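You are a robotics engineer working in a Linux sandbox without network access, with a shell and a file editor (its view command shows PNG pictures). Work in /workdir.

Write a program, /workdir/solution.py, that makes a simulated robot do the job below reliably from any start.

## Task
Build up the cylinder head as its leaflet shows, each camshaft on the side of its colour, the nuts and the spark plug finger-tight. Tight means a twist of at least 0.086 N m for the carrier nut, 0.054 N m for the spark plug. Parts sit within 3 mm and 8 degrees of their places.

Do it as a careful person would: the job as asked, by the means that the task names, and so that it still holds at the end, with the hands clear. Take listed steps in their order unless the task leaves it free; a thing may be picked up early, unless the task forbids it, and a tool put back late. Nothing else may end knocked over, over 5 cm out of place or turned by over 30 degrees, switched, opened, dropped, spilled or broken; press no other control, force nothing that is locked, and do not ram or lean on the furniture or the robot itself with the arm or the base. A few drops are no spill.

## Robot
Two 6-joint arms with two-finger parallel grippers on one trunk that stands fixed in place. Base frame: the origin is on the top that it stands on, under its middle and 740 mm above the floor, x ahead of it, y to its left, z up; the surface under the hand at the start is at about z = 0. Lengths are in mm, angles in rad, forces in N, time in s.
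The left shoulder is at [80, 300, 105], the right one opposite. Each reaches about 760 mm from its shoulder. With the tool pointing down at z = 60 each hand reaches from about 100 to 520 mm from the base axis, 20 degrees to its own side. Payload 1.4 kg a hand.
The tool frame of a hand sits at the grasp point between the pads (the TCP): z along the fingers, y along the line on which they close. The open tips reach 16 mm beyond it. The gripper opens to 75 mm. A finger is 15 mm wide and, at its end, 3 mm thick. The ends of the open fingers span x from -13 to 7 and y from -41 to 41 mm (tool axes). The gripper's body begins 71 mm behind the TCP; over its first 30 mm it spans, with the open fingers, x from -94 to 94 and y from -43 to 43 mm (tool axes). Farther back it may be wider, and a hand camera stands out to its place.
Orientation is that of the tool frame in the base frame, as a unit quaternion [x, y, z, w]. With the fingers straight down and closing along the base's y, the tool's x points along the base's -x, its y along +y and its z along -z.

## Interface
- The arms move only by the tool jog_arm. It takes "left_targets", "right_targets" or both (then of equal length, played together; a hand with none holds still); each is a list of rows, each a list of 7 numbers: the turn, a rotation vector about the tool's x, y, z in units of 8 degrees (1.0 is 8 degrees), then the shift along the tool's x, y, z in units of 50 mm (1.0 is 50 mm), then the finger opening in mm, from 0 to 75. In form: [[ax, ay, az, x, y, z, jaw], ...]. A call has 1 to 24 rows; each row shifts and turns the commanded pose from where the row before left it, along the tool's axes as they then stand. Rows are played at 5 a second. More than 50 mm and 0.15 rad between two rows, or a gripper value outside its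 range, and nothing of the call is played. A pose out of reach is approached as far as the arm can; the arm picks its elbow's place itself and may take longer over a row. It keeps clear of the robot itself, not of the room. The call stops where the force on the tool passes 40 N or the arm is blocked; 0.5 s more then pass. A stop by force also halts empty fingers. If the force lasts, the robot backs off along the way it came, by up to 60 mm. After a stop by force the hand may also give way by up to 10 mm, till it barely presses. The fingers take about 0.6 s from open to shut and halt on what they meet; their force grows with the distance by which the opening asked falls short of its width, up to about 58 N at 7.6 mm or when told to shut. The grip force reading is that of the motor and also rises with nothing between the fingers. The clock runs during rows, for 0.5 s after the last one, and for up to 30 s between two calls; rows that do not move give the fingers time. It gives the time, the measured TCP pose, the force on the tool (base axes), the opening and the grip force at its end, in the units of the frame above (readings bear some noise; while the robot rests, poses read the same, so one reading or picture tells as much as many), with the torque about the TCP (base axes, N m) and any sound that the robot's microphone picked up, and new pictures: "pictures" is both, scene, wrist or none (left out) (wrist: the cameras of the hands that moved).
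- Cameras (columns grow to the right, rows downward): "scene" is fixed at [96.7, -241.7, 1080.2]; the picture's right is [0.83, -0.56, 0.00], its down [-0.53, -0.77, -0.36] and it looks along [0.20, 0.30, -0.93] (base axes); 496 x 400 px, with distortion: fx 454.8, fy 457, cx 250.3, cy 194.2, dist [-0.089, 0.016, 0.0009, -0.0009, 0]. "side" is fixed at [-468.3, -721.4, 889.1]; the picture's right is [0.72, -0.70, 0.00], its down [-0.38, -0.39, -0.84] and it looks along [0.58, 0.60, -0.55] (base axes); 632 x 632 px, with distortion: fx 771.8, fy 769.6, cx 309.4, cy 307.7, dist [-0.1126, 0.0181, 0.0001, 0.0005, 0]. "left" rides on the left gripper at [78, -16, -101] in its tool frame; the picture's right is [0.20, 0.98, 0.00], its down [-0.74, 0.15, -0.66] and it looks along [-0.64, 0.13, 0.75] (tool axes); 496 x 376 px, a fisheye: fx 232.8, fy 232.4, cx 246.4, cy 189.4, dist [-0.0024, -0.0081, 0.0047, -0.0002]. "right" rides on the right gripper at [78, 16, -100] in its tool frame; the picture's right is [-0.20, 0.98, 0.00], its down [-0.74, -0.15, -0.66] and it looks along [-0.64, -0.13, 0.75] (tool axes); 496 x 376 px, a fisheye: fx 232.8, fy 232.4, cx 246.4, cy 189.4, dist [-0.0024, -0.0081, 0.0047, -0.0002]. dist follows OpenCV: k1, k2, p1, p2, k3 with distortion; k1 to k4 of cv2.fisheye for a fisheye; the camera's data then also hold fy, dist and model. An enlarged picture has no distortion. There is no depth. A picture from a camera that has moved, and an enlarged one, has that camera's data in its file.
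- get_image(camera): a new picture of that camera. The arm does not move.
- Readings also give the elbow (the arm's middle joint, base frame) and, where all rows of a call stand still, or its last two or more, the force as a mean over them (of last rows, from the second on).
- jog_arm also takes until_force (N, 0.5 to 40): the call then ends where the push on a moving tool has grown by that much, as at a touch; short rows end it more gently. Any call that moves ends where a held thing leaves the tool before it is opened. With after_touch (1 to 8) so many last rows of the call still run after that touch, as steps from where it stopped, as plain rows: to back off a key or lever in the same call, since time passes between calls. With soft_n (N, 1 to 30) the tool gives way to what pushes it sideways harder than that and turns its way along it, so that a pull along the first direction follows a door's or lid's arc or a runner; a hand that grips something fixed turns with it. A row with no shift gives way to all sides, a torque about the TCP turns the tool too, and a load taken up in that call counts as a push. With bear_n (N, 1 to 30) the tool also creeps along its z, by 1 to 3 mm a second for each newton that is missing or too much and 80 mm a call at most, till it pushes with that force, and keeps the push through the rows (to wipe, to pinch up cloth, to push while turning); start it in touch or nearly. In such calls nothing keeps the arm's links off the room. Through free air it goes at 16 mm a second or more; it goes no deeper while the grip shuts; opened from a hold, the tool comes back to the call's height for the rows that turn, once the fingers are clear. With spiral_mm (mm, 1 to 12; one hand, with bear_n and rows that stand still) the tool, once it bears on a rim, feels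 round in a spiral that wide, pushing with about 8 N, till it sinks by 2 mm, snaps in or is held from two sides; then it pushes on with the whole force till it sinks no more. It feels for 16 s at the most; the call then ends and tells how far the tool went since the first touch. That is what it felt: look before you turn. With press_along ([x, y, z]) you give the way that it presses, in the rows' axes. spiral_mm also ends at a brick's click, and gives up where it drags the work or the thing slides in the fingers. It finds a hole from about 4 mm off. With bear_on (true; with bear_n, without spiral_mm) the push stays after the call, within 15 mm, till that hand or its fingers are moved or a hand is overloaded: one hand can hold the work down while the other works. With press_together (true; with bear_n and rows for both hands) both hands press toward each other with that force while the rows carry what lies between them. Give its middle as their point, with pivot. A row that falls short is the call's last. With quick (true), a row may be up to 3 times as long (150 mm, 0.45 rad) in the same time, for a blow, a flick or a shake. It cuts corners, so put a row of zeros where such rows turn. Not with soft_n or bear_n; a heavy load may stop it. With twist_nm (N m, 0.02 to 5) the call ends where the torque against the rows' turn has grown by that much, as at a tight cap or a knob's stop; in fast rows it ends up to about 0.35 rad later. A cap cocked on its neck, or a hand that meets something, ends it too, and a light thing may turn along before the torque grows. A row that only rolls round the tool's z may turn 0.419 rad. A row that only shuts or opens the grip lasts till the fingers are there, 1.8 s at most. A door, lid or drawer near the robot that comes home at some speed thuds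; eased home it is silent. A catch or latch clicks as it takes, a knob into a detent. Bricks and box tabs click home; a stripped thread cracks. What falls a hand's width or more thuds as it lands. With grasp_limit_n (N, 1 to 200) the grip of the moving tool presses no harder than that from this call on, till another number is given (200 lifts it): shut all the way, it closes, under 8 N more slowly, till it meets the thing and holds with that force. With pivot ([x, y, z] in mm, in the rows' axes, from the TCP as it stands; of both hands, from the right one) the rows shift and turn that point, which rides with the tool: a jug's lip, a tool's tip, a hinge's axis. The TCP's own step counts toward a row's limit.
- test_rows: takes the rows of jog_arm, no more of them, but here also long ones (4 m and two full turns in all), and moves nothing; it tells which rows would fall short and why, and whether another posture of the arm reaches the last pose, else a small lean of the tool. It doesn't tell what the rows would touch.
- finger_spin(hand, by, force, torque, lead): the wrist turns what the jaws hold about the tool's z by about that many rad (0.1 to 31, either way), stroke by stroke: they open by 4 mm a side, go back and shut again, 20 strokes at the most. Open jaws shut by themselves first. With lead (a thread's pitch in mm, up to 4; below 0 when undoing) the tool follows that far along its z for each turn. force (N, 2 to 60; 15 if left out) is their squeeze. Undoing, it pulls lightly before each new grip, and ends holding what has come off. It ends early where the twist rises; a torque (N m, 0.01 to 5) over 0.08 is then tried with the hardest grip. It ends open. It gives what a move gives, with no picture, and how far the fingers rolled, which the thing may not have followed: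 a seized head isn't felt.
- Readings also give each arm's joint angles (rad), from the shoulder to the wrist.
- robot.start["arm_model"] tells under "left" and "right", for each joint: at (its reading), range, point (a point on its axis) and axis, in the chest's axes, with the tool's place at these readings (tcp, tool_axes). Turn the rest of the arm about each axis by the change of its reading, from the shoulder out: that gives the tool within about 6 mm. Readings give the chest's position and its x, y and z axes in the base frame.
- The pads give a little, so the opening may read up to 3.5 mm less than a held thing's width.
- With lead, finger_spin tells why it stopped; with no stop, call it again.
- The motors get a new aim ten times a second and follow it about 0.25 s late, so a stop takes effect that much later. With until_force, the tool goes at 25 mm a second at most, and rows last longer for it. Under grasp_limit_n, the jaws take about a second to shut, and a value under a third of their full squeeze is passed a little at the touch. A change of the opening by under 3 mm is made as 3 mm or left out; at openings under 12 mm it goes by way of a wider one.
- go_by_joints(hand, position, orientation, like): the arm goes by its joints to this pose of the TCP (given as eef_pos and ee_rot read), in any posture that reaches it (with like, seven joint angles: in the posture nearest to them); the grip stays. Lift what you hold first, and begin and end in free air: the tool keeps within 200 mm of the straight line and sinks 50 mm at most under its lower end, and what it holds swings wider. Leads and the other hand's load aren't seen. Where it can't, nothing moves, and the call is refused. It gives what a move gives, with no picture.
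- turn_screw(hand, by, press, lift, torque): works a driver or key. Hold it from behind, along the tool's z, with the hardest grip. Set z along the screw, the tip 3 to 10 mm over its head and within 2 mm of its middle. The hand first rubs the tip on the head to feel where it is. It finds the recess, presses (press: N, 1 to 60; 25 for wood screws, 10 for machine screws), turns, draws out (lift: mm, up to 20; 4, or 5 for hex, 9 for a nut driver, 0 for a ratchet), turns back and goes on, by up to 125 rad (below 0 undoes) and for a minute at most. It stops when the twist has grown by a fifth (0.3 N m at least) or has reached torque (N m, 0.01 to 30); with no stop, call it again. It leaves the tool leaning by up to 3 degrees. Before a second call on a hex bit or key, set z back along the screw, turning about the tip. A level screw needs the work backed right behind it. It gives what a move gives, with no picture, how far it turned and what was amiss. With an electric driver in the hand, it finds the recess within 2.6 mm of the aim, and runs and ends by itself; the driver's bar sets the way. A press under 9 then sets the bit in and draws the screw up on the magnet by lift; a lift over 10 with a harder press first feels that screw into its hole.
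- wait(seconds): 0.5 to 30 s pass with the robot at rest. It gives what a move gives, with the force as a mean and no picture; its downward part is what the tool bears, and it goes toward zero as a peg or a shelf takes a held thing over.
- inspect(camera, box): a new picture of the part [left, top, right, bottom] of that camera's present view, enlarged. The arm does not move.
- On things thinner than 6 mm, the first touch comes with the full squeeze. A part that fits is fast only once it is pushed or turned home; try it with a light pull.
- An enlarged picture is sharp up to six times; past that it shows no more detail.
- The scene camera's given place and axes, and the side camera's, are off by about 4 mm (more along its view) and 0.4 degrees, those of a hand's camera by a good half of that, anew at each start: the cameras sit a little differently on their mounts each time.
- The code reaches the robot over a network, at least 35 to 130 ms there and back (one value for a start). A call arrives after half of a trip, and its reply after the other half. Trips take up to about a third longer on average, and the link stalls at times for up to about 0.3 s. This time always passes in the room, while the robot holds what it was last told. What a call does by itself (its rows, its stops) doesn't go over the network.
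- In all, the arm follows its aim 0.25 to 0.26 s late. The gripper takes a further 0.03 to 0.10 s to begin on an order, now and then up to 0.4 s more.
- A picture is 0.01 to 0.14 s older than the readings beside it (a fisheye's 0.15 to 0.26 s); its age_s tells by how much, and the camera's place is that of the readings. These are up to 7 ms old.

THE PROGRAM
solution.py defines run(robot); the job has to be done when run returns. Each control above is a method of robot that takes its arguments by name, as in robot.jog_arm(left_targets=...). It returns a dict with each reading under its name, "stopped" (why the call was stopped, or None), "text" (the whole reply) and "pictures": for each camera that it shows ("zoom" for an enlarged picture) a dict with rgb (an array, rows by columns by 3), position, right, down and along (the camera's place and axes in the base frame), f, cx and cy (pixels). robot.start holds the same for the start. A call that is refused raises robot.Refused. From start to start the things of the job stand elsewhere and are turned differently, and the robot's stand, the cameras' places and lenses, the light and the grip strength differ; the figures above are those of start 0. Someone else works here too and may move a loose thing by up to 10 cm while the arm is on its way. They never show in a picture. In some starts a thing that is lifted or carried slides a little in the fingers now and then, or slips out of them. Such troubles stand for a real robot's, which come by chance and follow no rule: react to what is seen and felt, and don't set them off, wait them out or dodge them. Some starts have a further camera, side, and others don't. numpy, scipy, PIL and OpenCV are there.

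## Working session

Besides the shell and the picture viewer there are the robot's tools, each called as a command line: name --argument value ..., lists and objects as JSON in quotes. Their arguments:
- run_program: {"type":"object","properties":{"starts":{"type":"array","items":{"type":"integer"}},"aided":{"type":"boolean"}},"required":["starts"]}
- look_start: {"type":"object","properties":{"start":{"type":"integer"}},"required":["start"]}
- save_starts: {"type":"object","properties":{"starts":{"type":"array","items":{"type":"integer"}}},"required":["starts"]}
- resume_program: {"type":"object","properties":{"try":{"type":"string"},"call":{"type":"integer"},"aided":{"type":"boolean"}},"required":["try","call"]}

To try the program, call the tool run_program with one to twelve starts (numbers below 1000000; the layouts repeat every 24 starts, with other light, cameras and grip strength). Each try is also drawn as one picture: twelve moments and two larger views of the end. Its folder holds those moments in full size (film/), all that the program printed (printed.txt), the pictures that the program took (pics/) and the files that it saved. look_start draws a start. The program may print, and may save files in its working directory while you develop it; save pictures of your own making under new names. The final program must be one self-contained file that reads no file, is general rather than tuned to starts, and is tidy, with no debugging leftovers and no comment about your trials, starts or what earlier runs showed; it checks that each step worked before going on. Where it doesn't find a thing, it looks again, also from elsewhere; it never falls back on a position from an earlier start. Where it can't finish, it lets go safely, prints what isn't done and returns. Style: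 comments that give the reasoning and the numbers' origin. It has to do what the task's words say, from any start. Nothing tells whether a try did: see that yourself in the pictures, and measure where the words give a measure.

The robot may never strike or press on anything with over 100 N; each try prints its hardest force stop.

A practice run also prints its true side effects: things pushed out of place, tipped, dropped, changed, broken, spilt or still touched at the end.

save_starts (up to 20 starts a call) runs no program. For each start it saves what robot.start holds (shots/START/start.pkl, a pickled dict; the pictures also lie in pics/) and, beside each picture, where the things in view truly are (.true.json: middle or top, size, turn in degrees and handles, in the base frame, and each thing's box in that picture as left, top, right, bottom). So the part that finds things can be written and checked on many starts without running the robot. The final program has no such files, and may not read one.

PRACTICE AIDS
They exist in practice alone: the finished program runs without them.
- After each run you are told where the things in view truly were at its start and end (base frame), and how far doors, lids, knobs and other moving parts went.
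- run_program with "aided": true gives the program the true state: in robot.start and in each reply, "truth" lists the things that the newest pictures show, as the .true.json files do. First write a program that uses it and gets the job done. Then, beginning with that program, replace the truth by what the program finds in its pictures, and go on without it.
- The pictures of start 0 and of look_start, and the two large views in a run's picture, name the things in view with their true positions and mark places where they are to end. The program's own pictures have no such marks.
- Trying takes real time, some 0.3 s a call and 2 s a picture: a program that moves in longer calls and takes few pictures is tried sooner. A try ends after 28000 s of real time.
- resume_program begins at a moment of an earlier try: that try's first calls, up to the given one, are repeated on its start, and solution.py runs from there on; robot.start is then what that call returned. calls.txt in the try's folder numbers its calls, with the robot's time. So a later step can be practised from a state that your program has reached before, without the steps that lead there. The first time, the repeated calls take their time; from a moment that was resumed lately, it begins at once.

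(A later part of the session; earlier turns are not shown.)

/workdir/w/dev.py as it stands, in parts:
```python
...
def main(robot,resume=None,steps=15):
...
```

```bash
cd /workdir; cat src/65_world.py src/70_plan.py src/75_closeup.py
```

```text
class World:
    """What is known of the bench: the head, and the parts, loose or seated."""

    def __init__(self, bench, arms):
        self.bench, self.head, self.parts = bench, bench.head, []
        self.trunk = Shape(8.0)                   # the arms' feet, and the mast, which leans back
        self.trunk.prism(np.eye(4), 56, 0, 60)
        self.trunk.prism(rot_y(-11 * DEG), 40, 0, 500)
        for arm in arms:
            self.trunk.prism(shift(*arm.base[:2]), 44, 0, 150)
        # Places where a part may lie, and how likely each is to hold one that has not been seen.
        places = grid(np.arange(-300, 321, 20), np.arange(-360, 321, 20), PLATE_TOP + 1).reshape(-1, 3)
        places = apply(self.head, places[HEAD.distance(places) > 0.5])
        self.places = places[bench.free(places, -8) & (self.trunk.distance(places) > 5) & (places[:, 0] > 20)]
        self.chances = np.ones(len(self.places))

    def space(self, without=None):
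        things = [Thing(HEAD, self.head), Thing(self.trunk, np.eye(4))] + [p for p in self.parts if p is not without]
        return Space(things, self.bench.blocks)

    def screens(self, without=None, head=True):
        fixed = self.bench.fittings + [(self.trunk, np.eye(4))] + [(HEAD, self.head)] * head
        return fixed + [(p.shape, p.pose) for p in self.parts if p is not without]

    def loose(self, kind, colour=None):
        return [p for p in self.parts if p.kind is kind and colour in (None, p.colour) and not p.seated]

    def lacks(self, kind, colour=None):
        known = [p.colour for p in self.parts if p.kind is kind]
        return len(known) < kind.count and not (kind is CAMSHAFT and colour in known)

    def on_head(self, part):
        x, y, z = apply(inv(self.head), part.middle)
        return max(abs(x), abs(y)) < PLATE_HALF and z > DECK_TOP

    def lose(self, part, point):
        """Strike off a part that is not where it was thought. Pushed or dropped, it has seldom gone far."""
        # The plug is only found by its stand, which may have been moved with it.
        self.parts = [p for p in self.parts if p is not part and not (part.kind is PLUG and p.kind is STAND)]
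        self.chances = 0.05 + np.exp(-0.5 * (norm(self.places[:, :2] - point[:2]) / 90) ** 2)

    def fits_in(self, part):
        """Whether a part that was just seen stands clear of all that is known, and so is not one of them."""
        return all(other.shape.distance(apply(inv(other.pose), part.middle[None]))[0] > 3
                   and (other.kind is not part.kind or norm(other.middle - part.middle) > 14) for other in self.parts)

    def guesses(self, masked, kind):
        if kind is PLUG:
            # From above it is just some rings; but it can only stand in one of the stand's bosses.
            return [stand.pose @ shift(x, 0, 11) for stand in self.loose(STAND) for x in (-38, 0, 38)]
        return likely_poses(masked[int(kind.long)], kind, kind.rests[:1])

    def survey(self, views):
        """Add the missing parts that some views show. Large things come first, for they hide small ones."""
        own = [view.screens for view in views]
        masked = {}
        for view, screens in zip(views, own):
            view.screens = screens + self.screens()
            masked[view] = [view.masked(shrink, lambda points: self.bench.free(points, -30)) for shrink in (1, 2)]
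            self.chances[view.inside(view.project(self.places), 20) & view.unhidden(self.places)] *= 0.15
        for kind in filter(self.lacks, KINDS):
            found = []
            for view, screens in zip(views, own):
                view.screens = screens + self.screens()
                found += sweep(view, kind, self.guesses(masked[view], kind), self.bench)
            for part in sorted(found, key=lambda p: -p.support):
                if self.lacks(kind, part.colour) and self.fits_in(part):
                    self.parts.append(part)
                    log(" found", kind.name, part.colour or "", part.middle.round(), part.support, part.share)  # DEV
                elif self.fits_in(part): log(" spare", kind.name, part.colour or "", part.middle.round(), part.support, part.share)  # DEV
            self.rest_camshafts()

    def rest_camshafts(self):
        """From afar a camshaft's height hardly shows; one that seems to lie in the rest's V-blocks does."""
        for part, rack, slot in itertools.product(self.loose(CAMSHAFT), self.loose(RACK), RACK_SLOTS):
            T = rack.pose @ slot
            if not part.tries and norm((T - part.pose)[:2, 3]) < 25 and T[:3, 1] @ part.pose[:3, 1] > 0.97:
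                part.pose = T

    def discount(self, places):
        """Places that were tried for count for less, even if they were not seen, so that the search moves on."""
        self.chances[norm(self.places[:, None] - places).min(axis=1) < 1] *= 0.6

    def likeliest(self):
        """The places round the one where a missing part most likely lies, and their chances."""
        near = norm(self.places[:, None] - self.places) < 95
        chosen = near[np.argmax(near @ self.chances)]
        return self.places[chosen], self.chances[chosen]


# ---------------------------------------------------------------------------
# Planning: which hand takes a part, how, and where it puts it. A part that no
# one grasp brings to its seat is set down on the way and taken afresh.
# ---------------------------------------------------------------------------
TIPS = np.array([0, 0, TIP_Z])
RELAY_COST = 7.0                                  # a plain move from table to seat costs about 4
# Strokes of the wrist on a thread, in steps of SPINS, and what each costs. A nut's flats come
# round every 60 degrees; for the first stroke alone, less will do.
STROKES = {8: 0.0, 4: 3.0}
FIRST_STROKES = {8: 0.0, 4: 1.5, 2: 4.0, 0: 8.0}


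def overhead(kind, place, T):
    """How far the tool has to rise from a grasp for its tips to be well over the part."""
    return min(apply(place, kind.shape.corners)[:, 2].max() - apply(T, TIPS)[2] + 7, 34.0)


def hover(kind, place, T):
    """Where the hand first looks at a part that it is to take with the tool at T."""
    return shift(z=overhead(kind, place, T)) @ T @ shift(z=-25)


class Station:
    """One way for a hand to be at a site: its grasp, the part's pose, and the jaws' opening."""

    def __init__(self, cost, site, arm, grasp, place, opening, stroke=0.0):
        self.cost, self.site, self.arm, self.grasp = cost, site, arm, grasp
        self.place, self.opening, self.stroke = place, opening, stroke
        self.vetted = False

    def allowed(self):
        """Whether the robot lets the hand be here, and 5 mm nearer to itself; asked only close to it."""
        arm, T = self.arm, self.place @ self.grasp.pose
        away = min(T[:2, 3], T[:2, 3] - arm.base[:2], key=norm)
        if norm(away) > 260:
            return True
        gate = lifted(arm, tool_down(arm.around(arm.azimuth(T[:3, 3]), 260, 120), arm.azimuth(T[:3, 3])), 0)
        high, low, nearer = (arm.joints_for(P, 0.02) for P in
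                             (hover(self.site.kind, self.place, T), T, shift(*(-5 * unit(away))) @ T))
        if any(q is None for q in (gate, high, low, nearer)):
            return False
        return arm.allowed([*np.linspace(arm.q, gate, 9)[1:], *np.linspace(gate, high, 7)[1:], low, nearer])


class Site:
    """Where a part is taken or put, as the (cost, pose) pairs that it may have there."""

    def __init__(self, world, part, places, taking, rise=20.0, strokes=None):
        self.kind, self.places, self.taking, self.rise, self.strokes = part.kind, places, taking, rise, strokes
        self.space = world.space(part).near(places[0][1][:3, 3])
        self.screens = world.screens(part)
        self.rack = None                          # what the part is laid in, if not the head
        self._stations = {}

    def rate(self, arm, grasp, place):
        """The cost and the jaws' opening for one pose of the part; the cost is infinite if it can't be."""
        T = place @ grasp.pose
        if T[2, 2] > -0.5:
            return np.inf, 0
        poses = [T, shift(z=max(self.rise, overhead(self.kind, place, T))) @ T]
        poses += [hover(self.kind, place, T)] * self.taking
        joints = [arm.joints_for(P) for P in poses]
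        if any(q is None for q in joints):
            return np.inf, 0
        best = np.inf, 0
        # Reaching down over a part, the fingers want 6 mm a side; at a pinch, or to let go, 3.5 do.
        for slack, cost in ((6.0, 0.0), (3.5, 2.0)) if self.taking and not self.strokes else ((3.5, 0.0),):
            solids = hand_solids(arm, grasp.width + 2 * slack)
            room = min(min(self.space.clearance(solids, P), lowest(solids[-3:], P) - 3) for P in poses[::2])
            if room > 0.8 and lowest(solids, T) > 1.5:
                best = min(best, (cost + 5 / room, grasp.width + 2 * slack))
            if best[0] < 2:
                break
        if best[0] == np.inf:
            return best
        spare = np.minimum(joints - JOINT_LOW, JOINT_HIGH - joints).min()
        # Far out, each joint's error counts for more.
        cost = best[0] + 0.12 / spare + 0.15 * abs(joints[0][5]) + 3 * (1 + T[2, 2]) + (arm.reach(T[:3, 3]) / 450) ** 4
        if self.taking:
            marks = apply(place, self.kind.shape.corners[::len(self.kind.shape.corners) // 11 + 1])
            cost += 5 * (1 - unhidden(self.screens, (poses[2] @ arm.mount)[:3, 3], marks, -1.0).mean())
        return cost, best[1]

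    def stations(self, arm, grasp):
        """All ways to be here with a grasp, the best first."""
        if (arm, grasp) not in self._stations:
            rated = [self.rate(arm, grasp, place) for _, place in self.places]
            found = []
            for k, (extra, place) in enumerate(self.places):
                # On a thread the places are the SPINS, and a stroke runs clockwise through them.
                for steps, more in (self.strokes or {0: 0.0}).items():
                    cost = extra + more + np.mean([rated[k - n][0] for n in range(steps + 1)])
                    if cost < np.inf:
                        found.append(Station(cost, self, arm, grasp, place, rated[k][1], steps * 15 * DEG))
            self._stations[arm, grasp] = sorted(found, key=lambda s: s.cost)
        return self._stations[arm, grasp]

    def cost(self, arm, grasp):
        stations = self.stations(arm, grasp)
        return stations[0].cost if stations else np.inf


def cheapest(choices):
    """The least total of some (other costs, site, arm, grasp), and that choice; rates no more than it must."""
    best = np.inf, None
    for choice in sorted(choices, key=lambda c: c[0]):
        other, site, arm, grasp = choice
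        if other >= best[0]:
            break
        if other + site.cost(arm, grasp) < best[0]:
            best = other + site.cost(arm, grasp), choice
    return best


def best_station(choices):
    """The best station of some choices that the robot allows; None if there is none."""
    while (best := cheapest(choices))[1]:
        total, (_, site, arm, grasp) = best
        station = site.stations(arm, grasp)[0]
        if station.vetted or station.allowed():
            station.vetted, station.total = True, total
            return station
        site.stations(arm, grasp).pop(0)
    return None


class Plan:
    """The ways to bring a part to a seat."""

    def __init__(self, world, arms, part, seat):
        self.world, self.arms, self.part, self.kind = world, arms, part, part.kind
        self.seat = seat
        # The hand's way ends where the thread begins; a plain part falls the last 1.5 mm by itself.
        self.end = self.kind.thread[0] if self.kind.thread else 1.5
        self.goal = Site(world, part, [(cost, seat @ shift(z=self.end) @ turn) for cost, turn in self.kind.seatings],
                         False, self.kind.entry + 6 - self.end, self.kind.thread and FIRST_STROKES)
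        self._relays = {}

    @staticmethod
    def arm_cost(arm):
        """The left arm has the head before it; the right one has to be brought out, and calibrated once."""
        return 0.0 if arm.name == "left" else 1.5 if arm.calibrated else 3.0

    @cached_property
    def last_grasps(self):
        """The (cost, arm, grasp) with which the part can be put into its seat."""
        grasps = [(grasp.cost + self.arm_cost(arm) + self.goal.cost(arm, grasp), arm, grasp)
                  for arm in self.arms for grasp in self.kind.grasps]
        return [choice for choice in grasps if choice[0] < np.inf]

    def relay(self, places, extra=0.0, otherwise=np.inf, rack=None):
        """A site to set the part down at, and the cost from there on."""
        places = [(0.0, T) for T in places]
        again = Site(self.world, self.part, places, True)
        onward = cheapest([(cost, again, arm, grasp) for cost, arm, grasp in self.last_grasps])[0]
        site = Site(self.world, self.part, places, False)
        site.rack = rack
        return RELAY_COST + extra + min(onward, otherwise), site

    @cached_property
    def rack_relays(self):
        """A camshaft does not roll away in its rest, and there the hand has room to tilt and turn it upright.

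        One that is still rolled too far for the last grasp is set down there again.
        """
        space, relays = self.world.space(self.part), []
        for rack in self.world.loose(RACK) * (self.kind is CAMSHAFT):
            for slot in RACK_SLOTS:
                if space.clearance(self.kind.shape.solids, shift(z=8) @ rack.pose @ slot) > 2:
                    relays += [self.relay([rack.pose @ slot @ rot_y(k * ROLL_STEP)], 0.0, 15 + 1.5 * abs(k), rack)
                               for k in range(-11, 12)]
        return relays

    def table_relays(self, first):
        """Free spots on the table that both the first arm and the left one reach well."""
        kind, world, left = self.kind, self.world, self.arms[0]
        rest = kind.rests[0][0]
        if kind is CAMSHAFT:                      # on the table it keeps the roll that it has, at best
            rest = rest @ rot_y(camshaft_roll(self.part.pose))
            rest = shift(z=-apply(rest, kind.shape.corners)[:, 2].min()) @ rest
        space, spots, relays = world.space(self.part), [], []
        for spot in sorted(world.places[world.bench.free(world.places, 45)] * (1, 1, 0),
                           key=lambda p: (first.reach(p) - 290) ** 2 + (left.reach(p) - 290) ** 2):
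            if (len(spots) < 5 and all(norm(spot - other) > 55 for other in spots) and norm(spot) > 190
                    and min(arm.reach(spot) for arm in self.arms) > 190
                    and norm(space.cloud[:, :2] - spot[:2]).min() > 42):
                spots.append(spot)
        for spot, spin in itertools.product(spots, SPINS[::2] if kind.long else SPINS[:1]):
            T = shift(*spot) @ spin @ rest
            if space.clearance(kind.shape.solids, T) > 14 and world.bench.free(apply(T, kind.shape.corners)).all():
                places = [T @ turn for turn in (kind.turns if kind.long else SPINS)]
                relays.append(self.relay(places, 25.0, 40.0 if first is not left else np.inf) if kind is CAMSHAFT
                              else self.relay(places))
        return relays

    def onward(self, arm, grasp):
        """The choices of where to set the part down on the way."""
        if arm not in self._relays:               # the plug does not stand by itself
            self._relays[arm] = [] if self.kind is PLUG else self.rack_relays + self.table_relays(arm)
        return [(cost, site, arm, grasp) for cost, site in self._relays[arm] if cost < np.inf]

    def delivery(self, arm, grasp, direct=True):
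        """Where to put the part once it is held."""
        station = best_station([(0.0, self.goal, arm, grasp)]) if direct else None
        if station is None or station.cost > RELAY_COST + 5:
            station = best_station(self.onward(arm, grasp) + [(0.0 if direct else 100.0, self.goal, arm, grasp)])
        if station is None:
            raise Trouble(f"there is nowhere to put the {self.kind.name} as it is held")
        return station

    def taking(self):
        """How to take the part from where it lies."""
        kind, part = self.kind, self.part
        rise = kind.entry + 5 if self.world.on_head(part) else 20.0
        site = Site(self.world, part, [(0.0, part.pose @ turn) for turn in kind.turns], True, rise)
        takes = [(grasp.cost + self.arm_cost(arm), arm, grasp) for arm in self.arms for grasp in kind.grasps
                 if site.stations(arm, grasp)]
        choices = [(cost + self.goal.cost(arm, grasp), site, arm, grasp) for cost, arm, grasp in takes]
        station = best_station(choices)
        if station is None or station.total > RELAY_COST + 8:
            choices += [(cost + cheapest(self.onward(arm, grasp))[0], site, arm, grasp) for cost, arm, grasp in takes]
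            station = best_station(choices)
        if station is None:
            raise Trouble(f"no hand can take the {kind.name} where it lies")
        return station

    def screwing(self):
        """How to hold the part, which is on its thread, to turn it home."""
        site = Site(self.world, self.part, [(0.0, self.seat @ spin) for spin in SPINS], True, 20.0, STROKES)
        station = best_station([(grasp.cost + self.arm_cost(arm), site, arm, grasp)
                                for arm in self.arms for grasp in self.kind.grasps])
        if station is None:
            raise Trouble(f"no hand can turn the {self.kind.name}")
        return station


# ---------------------------------------------------------------------------
# Close looks at one part.
# ---------------------------------------------------------------------------
def camshaft_roll(T):
    """How far a camshaft's noses are rolled away from straight up."""
    return math.atan2(-T[2, 0], T[2, 2])


def best_of(view, shape, poses, covariance, reaches, count):
    """Of a row of poses, fit those that a view bears out better than their neighbours; the best (support, pose)."""
    scores = np.array([view.support(shape, T, 0.55)[0] for T in poses])
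    tops = np.flatnonzero((scores >= np.roll(scores, 1)) & (scores >= np.roll(scores, -1)))
    fits = [fit([view], shape, poses[k], covariance(poses[k]), reaches)[0] for k in tops[np.argsort(-scores[tops])[:count]]]
    log("   best", [(round(camshaft_roll(P) / DEG), round(view.support(shape, P)[0], 2)) for P in fits]) if count > 4 else 0  # DEV
    return max(((view.support(shape, T)[0], T) for T in fits), key=lambda f: f[0])


def locate(view, kind, T, reach, height, tilt):
    """A part within reach of where it is thought to lie, turned any way: its support and pose.

    height and tilt are how far these may be off.
    """
    # A round part shows no turn; a nut's is sought in steps, a long part's is known to a few degrees.
    turn = 0.2 if kind is NUT else 0.05 if kind.long else 1e-3

    def covariance(P):
        roll = np.diag([0, 0, 0, 0, 0.2 ** 2 * (kind is CAMSHAFT), 0])
        return lying_doubt(P, kind, 4, height, tilt, turn) + roll

    centre = shift(*apply(T, kind.middle))
    guesses = [centre @ rot_z(a * DEG) @ inv(centre) @ T for a in ((0, -3, 3) if kind.long and reach > 6 else (0,))]
    if kind is NUT:
        guesses = [T @ rot_z(a * DEG) for a in range(-24, 25, 12)]
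    if kind is CAMSHAFT:
        axis = search(view, CAMSHAFT_ANY_ROLL, guesses, reach, covariance, kind.middle)[0][1]
        return best_of(view, kind.shape, [axis @ rot_y(a * DEG) for a in range(0, 360, 2)], covariance,
                       (1.5, 1, 0.6, 0.4, 0.3), 10)
    return search(view, kind.shape, guesses, reach, covariance, kind.middle)[0][:2]


def locate_held(arm):
    """The held part's support, its pose in the tool frame, and the support of the pose that it had.

    Between flat pads it can only slide along them and tip about the line on which they close.
    A picture hardly tells how far off it is, so a slide straight down is believed most readily.
    """
    kind, tool = arm.part.kind, arm.pose
    expected, across = tool @ arm.hold, tool[:3, 1]
    view = arm.look(apply(expected, kind.middle), kind.radius + 10)
    view.screens = view.screens[:1]
    down = unit(across * across[2] - EZ)
    pads = pose(np.c_[np.cross(across, down), across, down], apply(tool, (0, 0, 10)))
    own = np.diag([0, 0, 0, 0, 0.01 * (kind is CAMSHAFT), 0.01 * (kind is NUT)])
    # A lobe's nose may be on either side of the middle, and a long part shows its slant well.
    aside, slant = (1.0, 0.02) if kind.long else (0.3, 0.005)

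    def covariance(sideways, tip):
        return lambda T: doubt(T, [sideways, aside, 3, slant, tip, slant], pads) + own

    slid = [shift(*down * length) @ expected for length in np.arange(-5, 10, 0.5)]
    support, T = best_of(view, kind.shape, slid, covariance(0.6, 0.015), (1.5, 1.0)[:2 * kind.long] + (0.8, 0.6, 0.4, 0.3), 4)
    tipped = [pads @ rot_y(a * DEG) @ inv(pads) @ expected for a in (0, -5, 5)]
    other = search(view, kind.shape, tipped, 9, covariance(2, 0.06), kind.middle, False, 6)[0]
    log("   loose", support, other[0], to_step(inv(T) @ other[1]) * [1, 1, 1, 57, 57, 57])  # DEV
    if other[0] > support + 0.08:
        support, T = other[:2]
    show(view, [(kind.shape, T)], f"held {support:.2f}")  # DEV
    return support, inv(tool) @ T, view.support(kind.shape, expected)[0]


def offset(part, seat):
    """A part's shift from a seat, in the seat's axes, and its angle to it."""
    rel = inv(seat) @ part.pose
    if part.kind.long:
        return rel[:3, 3], min(norm(to_step(rel @ turn)[3:]) for turn in part.kind.turns)
    return rel[:3, 3], angle_between(rel[:3, 2], EZ)
```

```bash
cd /workdir; cat src/80_job.py
```

```text
# ---------------------------------------------------------------------------
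# The job.
# ---------------------------------------------------------------------------
# The leaflet's steps in their order: kind, colour, and the seat in the head's frame.
STEPS = ([(TAPPET, None, shift(a * VALVE_X, b * VALVE_Y, 62.0)) for a in (1, -1) for b in SIGNS]
         + [(PLUG, None, shift(z=62.2))]
         + [(DOWEL, None, shift(0, b * WALL_Y, 87.0)) for b in SIGNS]
         + [(CAMSHAFT, "blue", shift(VALVE_X, 0, WALL_TOP)), (CAMSHAFT, "red", shift(-VALVE_X, 0, WALL_TOP))]
         + [(CARRIER, None, shift(0, b * WALL_Y, WALL_TOP)) for b in SIGNS]
         + [(NUT, None, shift(a * STUD_X, b * WALL_Y, 116.0)) for a, b in ((1, -1), (-1, 1), (1, 1), (-1, -1))])
TUCKED = np.array([0, -0.2, 1.3, 1.45, 0, 0])     # the hand is 300 mm up, over everything on the bench
PARKED = np.array([2.1, 0.2, 1.2, 1.3, 0, 0])     # the left arm, behind the bench and out of the cameras' way
# Turning a free thread, friction shows as up to 0.15 N m. This is over that by more than either
# tightness that the task asks for, and under the 0.4 N m at which the fingers slip.
TIGHT_MOMENT = 0.28
TRIES = 30


class Job:
    def __init__(self, robot):
        self.robot = robot
        self.arms = [Arm(robot, name) for name in ("left", "right")]
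        self.arm = None                           # the one that is out; the other one is parked
        self.eye, self.world = None, None
        self.done = []

    # -- getting about -----------------------------------------------------------------------
    def swing(self, arm, outward):
        """Between the parking place and the tucked pose, high over the bench."""
        side = np.array([1 if arm.name == "left" else -1, 1, 1, 1, 1, 1])
        aside = side * np.r_[1.7, TUCKED[1:]]
        marks = [aside, TUCKED] if outward else [np.r_[arm.q[0], TUCKED[1:]], aside, side * PARKED]
        arm.follow([q for a, b in zip([arm.q] + marks, marks) for q in joint_line(arm, a, b, 38.0)])

    def park(self):
        arm = self.arm
        if arm:
            arm.bias = np.eye(4)
            arm.follow(route(arm, np.r_[arm.q[0], TUCKED[1:]], self.world.space()))
            self.swing(arm, False)
            self.arm = None

    def use(self, arm):
        if arm is not self.arm:
            self.park()
            self.arm = arm
            self.swing(arm, True)
        if not arm.calibrated:
            self.calibrate()

    def go(self, T):
        arm = self.arm
        arm.bias = np.eye(4)
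        q = lifted(arm, T, 0)
        if q is None:
            raise Trouble(f"the {arm.name} arm does not reach so far")
        arm.follow(route(arm, q, self.world.space()))

    def rise(self, by, free=False):
        """Straight up, as far as the arm can."""
        for height in np.arange(by, 0, -4.0):
            if self.arm.line(shift(z=height) @ self.arm.pose):
                return self.arm.move(shift(z=height) @ self.arm.pose, 8.0, free)

    # -- getting to know the place -----------------------------------------------------------
    def begin(self):
        for arm in self.arms:
            # A hand may start right beside the head, so it first goes straight up.
            start = arm.pose
            arm.follow([q for z in range(15, 130, 15) if (q := lifted(arm, start, z)) is not None] or [arm.q])
            arm.anchor()
            self.swing(arm, False)
        fixed = [FixedCamera(self.robot, name) for name in ("scene", "side") if name in self.robot.start["pictures"]]
        for eye in fixed + self.arms + fixed:
            if eye in self.arms:
                self.swing(eye, True)
            head = spot_head(eye)
            if eye in self.arms:
                self.swing(eye, False)
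            if head is not None:
                break
        else:
            raise Trouble("no camera shows the cylinder head")
        self.eye = eye if eye in fixed else fixed[0]
        self.world = World(Bench(head, spot_leaflet(self.eye, head)), self.arms)
        self.overview()
        self.use(self.arms[0])
        self.find(lambda: not any(map(self.world.lacks, KINDS)), 12)

    def calibrate(self):
        """Look at the head from poses that differ in the wrist's roll and pitch, and in the arm's reach."""
        arm, world, head = self.arm, self.world, self.world.head
        azimuth, reach = arm.azimuth(head[:3, 3]), arm.reach(head[:3, 3])
        sightings, mounted = [], False
        # Two spare poses stand in for views that fail.
        for roll, lean, back, z in ((0, 0.15, 60, 168), (1.2, 0.15, 0, 168), (-1.0, 0.15, 50, 168), (0, 0.6, 130, 135),
                                    (0, -0.1, -10, 200), (0.5, 0.3, 90, 180), (-0.5, 0.3, 90, 180)):
            if len(sightings) == 5:
                break
            try:
                self.go(tool_down(arm.around(azimuth, np.clip(reach - back, 190, 450), z), azimuth + roll, lean))
                mounted = mounted or find_mount(arm)
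                view = arm.look(apply(head, HEAD_MIDDLE), 105)
            except Trouble as e:
                log(" cal failed", str(e))  # DEV
                continue
            view.screens += world.screens(head=False)
            tool, rough = arm.pose, len(sightings) < 2
            guesses = [tool @ rot_z(a * DEG) @ inv(tool) @ head for a in (range(-9, 10, 3) if rough else (0,))]
            spread = [8, 8, 8, 0.05, 0.05, 0.05] if rough else [3, 3, 3, 0.015, 0.015, 0.015]
            support, seen, _ = search(view, HEAD, guesses, 25 if rough else 8, lambda T: doubt(T, spread),
                                      HEAD_MIDDLE, False, 6)[0]
            show(view, [(HEAD, seen)], f"cal {support:.2f}")  # DEV
            log(" cal", arm.name, mounted, support, to_step(inv(head) @ seen) * [1, 1, 1, 57, 57, 57])  # DEV
            if support > 0.6:
                sightings.append((arm.sagged(arm.q), inv(tool) @ seen))
                solve_offsets(arm, sightings, head)
        if len(sightings) < 3:
            raise Trouble(f"the {arm.name} hand's camera does not make out the head")
        arm.calibrated = True
        log(" offsets", arm.offsets * 1e3, "foot", arm.foot - arm.base)  # DEV

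    def overview(self):
        """Survey the bench with the fixed camera, the arms out of its way."""
        self.park()
        views = [self.eye.look(middle, 150) for middle in tiles(self.eye, self.world.places[::2], 150)]
        for view in filter(None, views):
            view.screens = [arm.limbs() for arm in self.arms]
        self.world.survey(list(filter(None, views)))

    def vantages(self, places, chances):
        """Poses from which a hand's camera sees some places, as (worth, arm, joints), the best first."""
        found, space, screens = [], self.world.space(), self.world.screens()
        for arm, out, aside, roll in itertools.product(self.arms, (230, 320, 410, 500), (-0.3, 0, 0.3),
                                                       (0, -0.8, 0.8, -1.5, 1.5)):
            azimuth = arm.azimuth(places.mean(axis=0)) + aside
            q = lifted(arm, tool_down(arm.around(azimuth, out, 160), azimuth + roll, 0.1), 0)
            if q is None or abs(out - arm.reach(places.mean(axis=0))) > 300:
                continue
            T = arm.pose_at(q)
            camera = T @ arm.mount
            seen = in_sight(self.robot, arm.name, camera, places, 25)
            if seen.any() and space.clearance(hand_solids(arm, 75), T) > 18:
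                seen &= unhidden(screens + [(hand_shape(round(arm.gap)), T)], camera[:3, 3], places, 6.0)
                worth = chances[seen] @ np.minimum(300 / norm(places[seen] - camera[:3, 3]), 1)
                found.append((worth * (1 - 0.03 * abs(roll)) * (1 if arm is self.arms[0] else 0.5), arm, q))
        return sorted(found, key=lambda f: -f[0])

    def find(self, found, looks):
        """Look about until something is found: where it most likely is, and each time from elsewhere."""
        used = []
        for count in range(looks):
            if found():
                break
            if count % 12 == 6 and self.done:
                self.overview()
                continue
            places, chances = self.world.likeliest()
            for _, arm, q in [v for v in self.vantages(places, chances)
                              if all(np.abs(v[2] - other).max() > 0.2 for other in used)][:3]:
                used.append(q)
                try:
                    self.use(arm)
                    self.go(arm.pose_at(q))
                    view = arm.look(places.mean(axis=0), 115)
                except Trouble:
                    continue
                log(" look", arm.name, places.mean(axis=0).round(), chances.sum())  # DEV
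                self.world.survey([view])
                show(view, [(p.kind.outline, p.pose) for p in self.world.parts], "find")  # DEV
                break
            self.world.discount(places)
        return found()

    # -- close looks -------------------------------------------------------------------------
    def register(self, point, radius, reach=0):
        """Look at the head, and take it that the hand is off by as much as the head seems to be."""
        arm, head = self.arm, self.world.head
        view = arm.look(point, radius)
        view.screens += self.world.screens(head=False)
        if reach:
            support, seen, _ = search(view, HEAD, [head], reach, lambda T: doubt(T, [3, 3, 3, 0.01, 0.01, 0.01]),
                                      HEAD_MIDDLE, False, 2)[0]
        else:
            seen, _ = fit([view], HEAD, head, doubt(head, [1, 1, 1, 0.003, 0.003, 0.003], arm.pose),
                          (1.5, 1.0, 0.6, 0.4, 0.3))
            support = view.support(HEAD, seen)[0]
        show(view, [(HEAD, seen)], f"head {support:.2f}")  # DEV
        log("   head", support, view.support(HEAD, seen)[1], apply(head @ inv(seen), point) - point)  # DEV
        if support < 0.45:
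            if reach:
                raise Trouble("the head is not made out")
            return self.register(apply(head, HEAD_MIDDLE), 105, 6)
        arm.bias = head @ inv(seen) @ arm.bias

    def examine(self, part, reach, seat=None):
        """Measure where a part is. One that is not there is struck off."""
        arm, kind, before = self.arm, part.kind, part.pose
        view = arm.look(part.middle, kind.radius + reach + 5)
        view.screens += self.world.screens(part)
        on_head = self.world.on_head(part)
        tilt = 0.05 if kind is CAMSHAFT or on_head and kind is not NUT else 0.005
        support, part.pose = locate(view, kind, before, reach, 5.0 if kind is CAMSHAFT and reach > 6 else 2.0, tilt)
        show(view, [(kind.shape, part.pose)], f"part {support:.2f}")  # DEV
        log("   part", support, part.middle - apply(before, kind.middle), to_step(inv(before) @ part.pose)[3:] / DEG, true(kind, part.pose))  # DEV
        if support < kind.least:
            self.world.lose(part, part.middle)
            raise Trouble(f"the {kind.name} is not where it was")
        if seat is not None and not kind.long:
            # A picture hardly tells how far off a small part is, but it is on the seat's axis.
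            eye = view.camera[:3, 3]
            ray = part.middle - eye
            slide = ray * (ray[:2] @ (seat[:2, 3] - eye[:2]) / (ray[:2] @ ray[:2]) - 1)
            if norm(slide) < 7:
                part.pose = shift(*slide) @ part.pose
        elif not on_head and kind is not CAMSHAFT:
            # It stands at a known height; what seems otherwise is the arm's error.
            fix = shift(z=apply(before, kind.middle)[2] - part.middle[2])
            arm.bias, part.pose = fix @ arm.bias, fix @ part.pose

    def confirm(self, part, seat):
        """Measure how a part that the hand has let go of lies on the head."""
        self.register(part.middle, 75)
        self.examine(part, 5, seat)
        log("  confirm", part.kind.name, offset(part, seat)[0], offset(part, seat)[1] / DEG)  # DEV

    def check_hold(self, fresh=False):
        """Make sure that the part is in the fingers, and measure how; it may have slid."""
        arm = self.arm
        if arm.gap >= 4:
            support, hold, as_was = locate_held(arm)
            log("   held", support, as_was, arm.gap, to_step(shift(z=-10) @ hold @ inv(arm.hold) @ shift(z=10)) * [1, 1, 1, 57, 57, 57], true(arm.part.kind, arm.pose @ hold))  # DEV
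            # The first measure, against the plain table, is the better one unless it clearly fails.
            if support > arm.part.kind.least and (fresh or support > as_was + 0.1):
                arm.hold = hold
        if arm.gap < 4:
            raise Trouble(f"the {arm.part.kind.name} has slipped out")

    # -- handling ----------------------------------------------------------------------------
    def fetch(self, part, seat):
        """Take a part, unless a close look first shows that it has to be planned again."""
        station = Plan(self.world, self.arms, part, seat).taking()
        arm, kind, grasp = station.arm, part.kind, station.grasp
        log(" fetch", kind.name, part.middle.round(), arm.name, "grasp", kind.grasps.index(grasp), station.cost, station.total)  # DEV
        if not arm.calibrated:
            return self.use(arm)
        self.use(arm)
        part.pose, arm.jaw = station.place, station.opening
        self.go(hover(kind, part.pose, part.pose @ grasp.pose))
        if self.world.on_head(part):
            self.register(apply(self.world.head, HEAD_MIDDLE), 105, 5)
        self.examine(part, 14)
        change = to_step(inv(station.place @ grasp.pose) @ part.pose @ grasp.pose)
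        if norm(change[:3]) > 7 or norm(change[3:]) > 6 * DEG:
            return
        T = part.pose @ grasp.pose
        above = shift(z=overhead(kind, part.pose, T)) @ T
        arm.move(above)
        arm.settle(above, TIPS, 1.5, 4.0, 1.5 * DEG, 2.5 * DEG)
        self.examine(part, 4)
        T = part.pose @ grasp.pose
        above = shift(z=overhead(kind, part.pose, T)) @ T
        arm.settle(above, TIPS, 1.2, 4.0, 1.5 * DEG, 2.5 * DEG)
        arm.move(shift(z=1) @ T, 6.0, False)
        if arm.error(T, TIPS)[2] < -5:
            raise Trouble(f"the fingers landed on something by the {kind.name}")
        arm.settle(T, TIPS, 1.2, 0.9, 1.5 * DEG, 2.5 * DEG, 5)
        arm.grip(0)
        log("   grasp", arm.error(T, TIPS)[:3], "gap", arm.gap, arm.reply[arm.name + "_grip_force"])  # DEV
        if not -3.6 < arm.gap - grasp.width < 2.5:             # the pads give by up to 3.5 mm
            arm.release(station.opening)
            raise Trouble(f"the fingers did not close on the {kind.name} as planned")
        # The jaws have centred the part and squared it to themselves.
        arm.hold = from_step(to_step(inv(arm.pose) @ T) * (1, 0, 1, 0, 1, 0)) @ inv(grasp.pose)
        arm.part, part.misses = part, 0
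        self.world.parts.remove(part)
        self.rise(station.site.rise)
        self.check_hold(fresh=True)

    def aim(self, place):
        """Bring the held part to a pose just over the head, by what the camera sees of the head."""
        arm, kind = self.arm, self.arm.part.kind
        self.register(apply(self.world.head, HEAD_MIDDLE), 105, 5)
        self.check_hold()
        goal, point = place @ inv(arm.hold), arm.hold[:3, 3]
        turn = 0.35 * DEG if kind.long else 2 * DEG             # 0.4 mm at a carrier's stud holes
        arm.move(shift(z=2) @ goal, 6.0)
        for _ in range(4):
            arm.settle(goal, point, 0.35, 1.2, 1.0 * DEG, turn, 10)
            self.register(place[:3, 3] - 8 * EZ, max(62, kind.radius + 10))
            error = arm.error(goal, point)
            log("   aim", error[:3], error[3:] / DEG)  # DEV
            if norm(error[:2]) < 0.5 and abs(error[5]) < 1.3 * turn:
                break

    def lower(self, place, start, enough):
        """Let the held part down from start mm over a pose. Tells whether it came to within enough of it."""
        arm = self.arm
        goal, point = place @ inv(arm.hold), arm.hold[:3, 3]
        for z in np.arange(start - 3.5, -20, -3.5):
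            arm.move(shift(z=z) @ goal, 6.0, False)
            height = -arm.error(goal, point)[2]
            log("    z", z, -arm.error(goal, point)[:3], arm.reply[arm.name + "_ft_force"], true(arm.part.kind, arm.pose @ arm.hold))  # DEV
            # The arm gives 2 mm to the newton: 3 mm is a touch, 11 mm a push that a chamfer turns aside.
            if height - z > (3.0 if height < enough else 11.0):
                break
        return height < enough

    def let_go(self, opening):
        arm, part = self.arm, self.arm.part
        part.pose = arm.pose @ arm.hold
        arm.part = None
        self.world.parts.append(part)
        arm.release(opening)
        self.rise(overhead(part.kind, part.pose, arm.pose) + 3)

    def set_down(self, station):
        """Lay the held part on the table or in the camshafts' rest."""
        arm, part, place, rack = self.arm, self.arm.part, station.place, station.site.rack
        self.go(shift(z=32 if rack else 20) @ place @ inv(arm.hold))
        if rack:
            place = inv(rack.pose) @ place
            self.examine(rack, 14)
            place = rack.pose @ place
        self.check_hold()
        above = shift(z=16 if rack else 8) @ place @ inv(arm.hold)
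        arm.move(above, 6.0)
        arm.settle(above, arm.hold[:3, 3], 1.2, 3.0, 1.5 * DEG, 1.5 * DEG)
        self.lower(place, 16.0 if rack else 8.0, 4.0)
        self.let_go(station.opening)
        part.pose = place

    def deliver(self, seat):
        """Put the held part into its seat or, failing that, down where it can be taken better."""
        arm, part, kind = self.arm, self.arm.part, self.arm.part.kind
        part.pose = arm.pose @ arm.hold if kind is not CAMSHAFT else part.pose
        plan = Plan(self.world, self.arms, part, seat)
        station = plan.delivery(arm, Grasp(inv(arm.hold), arm.gap + 1.5), direct=part.misses < 5)
        log(" deliver", "seat" if station.site is plan.goal else station.place[:3, 3].round(), station.cost, station.stroke / DEG, camshaft_roll(station.place) / DEG)  # DEV
        if station.site is not plan.goal:
            return self.set_down(station)
        place = shift(z=-plan.end * (not kind.thread)) @ station.place
        start = kind.entry + 2.5 - (place[2, 3] - seat[2, 3])
        if norm((arm.pose @ arm.hold)[:3, 3] - place[:3, 3]) > start + 20:
            self.go(shift(z=start + 20) @ place @ inv(arm.hold))
        # The picture is least sure along its line of sight, so later tries are spread that way.
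        along = unit((place[:3, 3] - arm.camera[:3, 3]) * (1, 1, 0))
        place = shift(*along * (0, 0, 0.7, -0.7, 0, 1.3, -1.3)[part.misses % 7]) @ place
        self.aim(shift(z=start) @ place)
        if not self.lower(place, start, 1.8):
            self.check_hold()                     # if it has slid just now, it only seems too high
        if (arm.pose @ arm.hold - place)[2, 3] > 1.8:
            arm.move(shift(z=start + 8) @ place @ inv(arm.hold), 6.0, False)
            raise Trouble(f"the {kind.name} did not go in")
        if station.stroke:
            # The thread only catches under a light push, and has to before the part is let go.
            self.turn(place, arm.hold, (-3.0, 0), (-3.4, station.stroke))
        self.let_go(station.opening)
        self.confirm(part, seat)

    def turn(self, place, hold, start, end, jaw=None):
        """Turn the hand about a part's axis, between two (height, clockwise angle) pairs."""
        arm = self.arm
        marks = np.linspace(start, end, int(abs(end[1] - start[1]) / (7.9 * DEG)) + 2)[1:]
        path = [arm.joints_for(place @ shift(z=z) @ rot_z(-angle) @ inv(hold), 0.01) for z, angle in marks]
        if any(q is None for q in path):
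            raise Trouble("the wrist cannot make the stroke")
        arm.follow(path, free=arm.gap > 17 and jaw is None, jaw=jaw)

    def tighten(self, part, seat):
        """Screw a part home stroke by stroke, till it is down and resists."""
        station = Plan(self.world, self.arms, part, seat).screwing()
        arm, kind, place, stroke = station.arm, part.kind, station.place, station.stroke
        log(" tighten", arm.name, "grasp", kind.grasps.index(station.grasp), station.cost, stroke / DEG)  # DEV
        self.use(arm)
        travel, pitch = kind.thread
        hold, lead = inv(station.grasp.pose), pitch * stroke / (2 * np.pi)
        height = offset(part, seat)[0][2]
        arm.jaw = opening = station.opening + 2               # room for a nut's corners
        T = shift(z=height) @ place @ station.grasp.pose
        above = shift(z=overhead(kind, part.pose, T)) @ T
        self.go(shift(z=8) @ above)
        self.register(apply(self.world.head, HEAD_MIDDLE), 105, 5)
        arm.move(above, 6.0)
        arm.settle(above, hold[:3, 3], 1.2, 3.0, 2 * DEG, 3 * DEG)
        arm.move(T, 6.0, False)
        firm = 0
        for count in range(int(2 * travel / lead) + 6):
            arm.settle(shift(z=height) @ place @ inv(hold), hold[:3, 3], 1.3, 1.3, 2 * DEG, 4 * DEG, 4)
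            if count % 5 == 4 or firm:
                part.pose = shift(z=height) @ place
                self.confirm(part, seat)
                height = max(offset(part, seat)[0][2], 0.0)
                if firm >= 2:
                    break
            press = 3.0 if height > travel - pitch else 0.5
            # Near the end the stroke is made in short steps, to feel the twist rise before the jaws slip.
            marks = np.linspace((height - press, 0), (height - press - lead, stroke),
                                2 if height > lead + 0.7 else round(stroke / (15 * DEG)) + 1)
            for start, end in zip(marks, marks[1:]):
                self.turn(place, hold, start, end, jaw=0 if arm.jaw else None)
                firm += arm.reply[arm.name + "_moment"][2] > TIGHT_MOMENT
                log("    turn", count, height, end[1] / DEG, -arm.error(place @ shift(z=end[0]) @ rot_z(-end[1]) @ inv(hold), hold[:3, 3])[:3], "M", arm.reply[arm.name + "_moment"][2], "gap", arm.gap)  # DEV
                if firm >= 2:
                    break
            if arm.gap < 4:
                raise Trouble(f"the fingers lost the {kind.name}")
            height = max(height - lead, 0.0)
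            arm.release(opening)
            self.turn(place, hold, (height, end[1]), (height, 0))
        part.tight = firm >= 2 and height < 1.2
        self.rise(overhead(kind, part.pose, arm.pose) + 3)
        if not part.tight:
            raise Trouble(f"the {kind.name} did not screw home")

    def recover(self):
        """After a step has failed: note what the hand holds, get it into free air and know its command."""
        arm = self.arm
        if arm is None:
            return
        if not arm.sure:
            self.rise(25)
            arm.anchor()
        if arm.part:
            arm.part.misses += 1
        if arm.part and arm.gap < 4:
            self.world.lose(arm.part, arm.pose[:3, 3])
            arm.part = None
        if not arm.part:
            if arm.jaw == 0:
                arm.release(max(arm.gap + 9, 20))
            self.rise(25)

    # -- the steps ---------------------------------------------------------------------------
    def advance(self, kind, colour, seat):
        """Make the next move toward filling a seat. Tells whether it is filled."""
        world = self.world
        if self.arm and self.arm.part:
            return self.deliver(seat)
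        if not self.find(lambda: world.loose(kind, colour), 30):
            raise Trouble(f"no {kind.name} is to be found")
        part = min(world.loose(kind, colour),
                   key=lambda p: (not world.on_head(p), p.tries // 3, norm(p.middle - seat[:3, 3])))
        away, angle = offset(part, seat)
        # Half of the 3 mm and 8 degrees that the task allows is left for the measure's own error.
        if kind.thread and norm(away[:2]) < 3 and away[2] < kind.thread[0] + 2:
            part.seated = part.tight
            if not part.tight:
                self.tighten(part, seat)
        elif norm(away[:2]) < 2.0 and abs(away[2]) < 1.5 and angle < 4.5 * DEG:
            part.seated = True
        else:
            part.tries += 1
            self.fetch(part, seat)
        if part.seated:
            part.pose = seat @ shift(*away[:2]) if kind.long else seat
        return part.seated

    def install(self, step):
        kind, colour, seat = step
        log("STEP", len(self.done), kind.name)  # DEV
        for _ in range(TRIES):
            try:
                if self.advance(kind, colour, self.world.head @ seat):
                    return self.done.append(step)
            except Trouble as trouble:
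                log("TROUBLE", str(trouble))  # DEV
                self.recover()
        raise Trouble(f"the {kind.name} could not be fitted")
```

```bash
cd /workdir; cat w/dev.py; cat w/E; cat build.sh; cat solution.py; ls w; ls runs
```

```text
"""development wrapper: logging, overlays, snapshots"""
import sys,pickle,time,os,io,re,glob,traceback
sys.path.insert(0,'/workdir/w')
os.environ.setdefault('OMP_NUM_THREADS','1')
import numpy as np,cv2,viz,sol
cv2.setNumThreads(1)
np.set_printoptions(precision=1,suppress=True,linewidth=200)
class Rec:
    def __init__(s,robot): s.r=robot;s.start=robot.start;s.Refused=robot.Refused;s.n=0;s.clock=0;s.f=open('rec.pkl','wb');s.wait=0;s.truth=None
    def __getattr__(s,name):
        def call(**k):
            s.n+=1;t=time.time()
            try: r=getattr(s.r,name)(**k)
            except s.r.Refused as e: log('REFUSED',name,str(e)[:200]);raise
            s.wait+=time.time()-t;s.clock=r.get('clock',s.clock)
            pickle.dump((s.n,name,k,{a:b for a,b in r.items() if a!='pictures'}),s.f);s.f.flush()
            if r.get('truth'): s.truth=r['truth']
            if r.get('stopped') : log('STOPPED',r['stopped'])
            if name!='test_rows':
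                for l in r['text'].split('\n'):
                    if re.search('sound|hear|thud|click|crack|reach|short',l): log('TEXT',l[:200])
            return r
        return call
R=[None];N=[0];F=[None];T0=time.time()
def fmt(a): return f'{a:.2f}' if isinstance(a,(float,np.floating)) else re.sub(r'\s+',' ',str(a)).replace('[ ','[') if not isinstance(a,str) else a
def log(*a):
    if a[0]=='  paint': return
    if F[0] is None: F[0]=open('log.txt','w')
    F[0].write(f'{R[0].n if R[0] else 0} '+' '.join(map(fmt,a))+'\n');F[0].flush()
def show(view,items,label=''):
    os.makedirs('dbg',exist_ok=True);n=R[0].n
    cv2.imwrite(f'dbg/{n:04d}_{label.split()[0]}.jpg',viz.draw(view,items,1.2,f'{n} {label}'),[1,85])
    pickle.dump((dict(rgb=cv2.imencode('.png',view.rgb)[1],f=view.f,cx=view.centre[0],cy=view.centre[1]),view.camera,[T for _,T in items]),open(f'dbg/{n:04d}.pkl','wb')) if KEEP and label.split()[0] in KEEP else None
KEEP=()
NAMES={'tappet':('bucket tappet',(0,0,11)),'spark plug':('spark plug',(0,0,36.5)),'dowel':('dowel pin',(0,0,12)),'carrier':('cam carrier',(0,0,9)),'nut':('carrier nut',(0,0,5.5)),'camshaft':('t camshaft',(0,9,0))}
J=[None]
def true(kind,T):
    """true less believed middle, both relative to the head, and true/believed tilt"""
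    t=R[0].truth
    if not t: return ''
    t=t['things'] if isinstance(t,dict) else t
    name,mid=NAMES[kind.name];head=J[0].world.head
    real=min([(365,80),(365,130),(365,380)],key=lambda h:sol.norm(h-head[:2,3]))
    if sol.norm(real-head[:2,3])>30: real=head[:2,3]
    p=sol.apply(sol.inv(head)@T,mid);c=[x for x in t if name in x['name']]
    if not c: return 'T?'
    x=min(c,key=lambda x:sol.norm(np.array(x['centre'])-(*real,0)-p));q=np.array(x['centre'])-(*real,0)
    return f"| T {fmt(q)} off {fmt((q-p).round(1))} tilt {x['tilt']}/{np.degrees(np.arccos(min(1,T[2,2]))):.0f}"
sol.true=true
def stuck(arm,goal,space):
    os.makedirs('snap',exist_ok=True);J[0].stuck=(arm,goal,space)
    for a in J[0].arms: a.reply={k:v for k,v in a.reply.items() if k!='pictures'}
    dump(J[0],f'snap/stuck{R[0].n}.pkl');del J[0].stuck
sol.stuck=stuck
sol.log,sol.show=log,show
def table(robot):
    t={'robot':robot}
    for k in sol.KINDS: t[k.name]=k;t[k.name+'.shape']=k.shape
    return t
def dump(job,name):
    ids={id(v):k for k,v in table(job.robot).items()};ids.update({id(s):('step',i) for i,s in enumerate(sol.STEPS)})
    class P(pickle.Pickler):
        def persistent_id(s,o): return ids.get(id(o))
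    with open(name,'wb') as f: P(f).dump((job,job.robot.n))
def load(name,robot):
    t=table(robot)
    class U(pickle.Unpickler):
        def persistent_load(s,k): return sol.STEPS[k[1]] if isinstance(k,tuple) else t[k]
    return U(open(name,'rb')).load()
def snap(job):
    os.makedirs('snap',exist_ok=True)
    for a in job.arms: a.reply={k:v for k,v in a.reply.items() if k!='pictures'}
    dump(job,f'snap/{job.robot.n}.pkl');log('SNAP',f'clock {job.robot.clock:.0f} real {time.time()-T0:.0f} cpu {time.process_time():.0f}')
def start(robot,resume=None):
    r=R[0]=Rec(robot)
    if not resume:
        pickle.dump(robot.start,open('start.pkl','wb'));return sol.Job(r)
    run=os.path.dirname(os.path.dirname(resume));r.start=pickle.load(open(run+'/start.pkl','rb'));pickle.dump(r.start,open('start.pkl','wb'))
    job,r.n=load(resume,r);return job
def number(): return int(re.search(r'start(\d+)',os.getcwd())[1])
def main(robot,resume=None,steps=15):
    job=J[0]=start(robot,resume)
    try:
        if not resume:
            job.begin();snap(job)
            import dettest;log('SURVEY',dettest.compare(job.world,number()))
        while len(job.done)<steps:
            job.install(sol.STEPS[len(job.done)]);snap(job)
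        if steps==15: job.park()
        msg='END ok'
    except Exception as e: msg='END FAIL '+(str(e) if isinstance(e,sol.Trouble) else traceback.format_exc()[-700:])
    log(msg);print(msg,len(job.done),f'calls {job.robot.n} real {time.time()-T0:.0f} cpu {time.process_time():.0f}')
#!/bin/bash
# run an edit script from stdin, then rebuild
cd /workdir/w; { echo "from ed import *"; cat; } > /tmp/e.py; PYTHONPATH=. python /tmp/e.py && ../build.sh && python -c "import dev"
#!/bin/bash
cd /workdir; cat src/*.py > w/sol.py; grep -v '# DEV$' w/sol.py > w/final.py
import sys; sys.path.insert(0,'/workdir/w')
import dev
dev.sol.TRIES=6; dev.KEEP=('held','part')
def run(robot): dev.main(robot,resume='/workdir/runs/028_start9/snap/459.pkl',steps=8)
E
__pycache__
ba.py
benchviz.py
cal1.py
cal2.py
cal3.pkl
cal9.pkl
camfit.py
dbg.py
dettest.py
dev.py
ed.py
ex.py
final.py
fing.py
fingfit.py
fits.py
fr.py
fr2.py
grid.py
headfit.py
headfit2.py
heads.pkl
heads.py
hf.pkl
hf2.pkl
kin0.py
lay.py
leaf.py
m.png
m2.png
m3.png
mont.py
plot.py
plugfit.py
prof.py
rackfit.py
rect.py
scenes0.png
scenes12.png
selfR.npy
sol.py
steps.pkl
t.py
tau.npy
tri.py
viz.py
003_start9
004_start9
005_start9
006_start3
006_start9
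007_start3
007_start9
008_start9
009_start9
010_start9
011_start9
012_start9
013_start9
014_start9
015_start9
016_start9
017_start9
018_start9
019_start9
020_start9
021_start9
022_start9
023_start9
024_start0
024_start2
024_start5
024_start8
025_start17
025_start18
025_start22
025_start7
026_start0
026_start12
026_start8
027_start0
027_start8
028_start0
028_start4
028_start8
028_start9
029_start8
030_start9
```

```bash
cd /workdir/w; cat ed.py; ./E <<'EOF'
open('/workdir/solution.py','w').write('''import sys; sys.path.insert(0,'/workdir/w')
import dev
dev.sol.TRIES=8; dev.KEEP=('held','part')
def run(robot): dev.main(robot,resume='/workdir/runs/028_start9/snap/841.pkl',steps=15)
''')
EOF
tail -30 /workdir/runs/028_start9/log.txt
```

```text
def sub(f,a,b,n=1):
    f='/workdir/src/'+[x for x in __import__('os').listdir('/workdir/src') if x.startswith(f)][0]
    s=open(f).read(); assert s.count(a)>=1,(f,a); assert n==0 or s.count(a)==1,('many',f,a); open(f,'w').write(s.replace(a,b))
def between(f,a,b,new):
    f='/workdir/src/'+[x for x in __import__('os').listdir('/workdir/src') if x.startswith(f)][0]
    s=open(f).read(); assert s.count(a)==1,(a,s.count(a)); i=s.index(a); j=s.index(b,i+1) if b else len(s); open(f,'w').write(s[:i]+new+s[j:])
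def stub(args=''): open('/workdir/solution.py','w').write("import sys; sys.path.insert(0,'/workdir/w')\nimport dev\ndef run(robot): dev.main(robot,%s)\n"%args)
825    head 0.86 237 [-0.43 -0.55 0.12]
825    aim [0.12 0.69 0.42] [0.06 -0.01 0.03]
831    head 0.88 229 [0.16 -0.12 -0.12]
831    aim [0.12 0.33 0.58] [0.11 -0.04 0.02]
832     z 12.00 [0.12 -0.25 12.64] [2.7, -4.1, -1.8]
833     z 8.50 [-1.24 -2.11 4.85] [-0.1, 0.0, -3.3]
834     z 5.00 [0.76 -0.42 3.87] [1.5, -2.2, -3.0]
835     z 1.50 [-0.4 -2.25 0.61] [2.7, -2.6, -3.5]
836     z -2.00 [0.41 -1.42 -1.57] [2.4, -2.3, -2.3]
837     z -5.50 [0.9 -1.55 -1.66] [2.4, -4.1, 0.4]
840    head 0.89 304 [-0.31 -0.17 0.26]
841    part 0.55 [-0.1 1.87 0.83] [0.19 0.7 0.08]
841   confirm camshaft [0.81 0.33 -0.86] 0.53
841 SNAP clock 1267 real 589 cpu 75
841 STEP 9 carrier
841 END FAIL elf.fetch(part, seat)
    ~~~~~~~~~~^^^^^^^^^^^^
  File "/workdir/w/sol.py", line 2046, in fetch
    station = Plan(self.world, self.arms, part, seat).taking()
  File "/workdir/w/sol.py", line 1710, in taking
    if site.stations(arm, grasp)]
       ~~~~~~~~~~~~~^^^^^^^^^^^^
  File "/workdir/w/sol.py", line 1617, in stations
    rated = [self.rate(arm, grasp, place) for _, place in self.places]
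             ~~~~~~~~~^^^^^^^^^^^^^^^^^^^
  File "/workdir/w/sol.py", line 1610, in rate
    marks = apply(place, self.kind.shape.corners[::len(self.kind.shape.corners) // 11])
                         ~~~~~~~~~~~~~~~~~~~~~~~^^^^^^^^^^^^^^^^^^^^^^^^^^^^^^^^^^^^^^
ValueError: slice step cannot be zero
```

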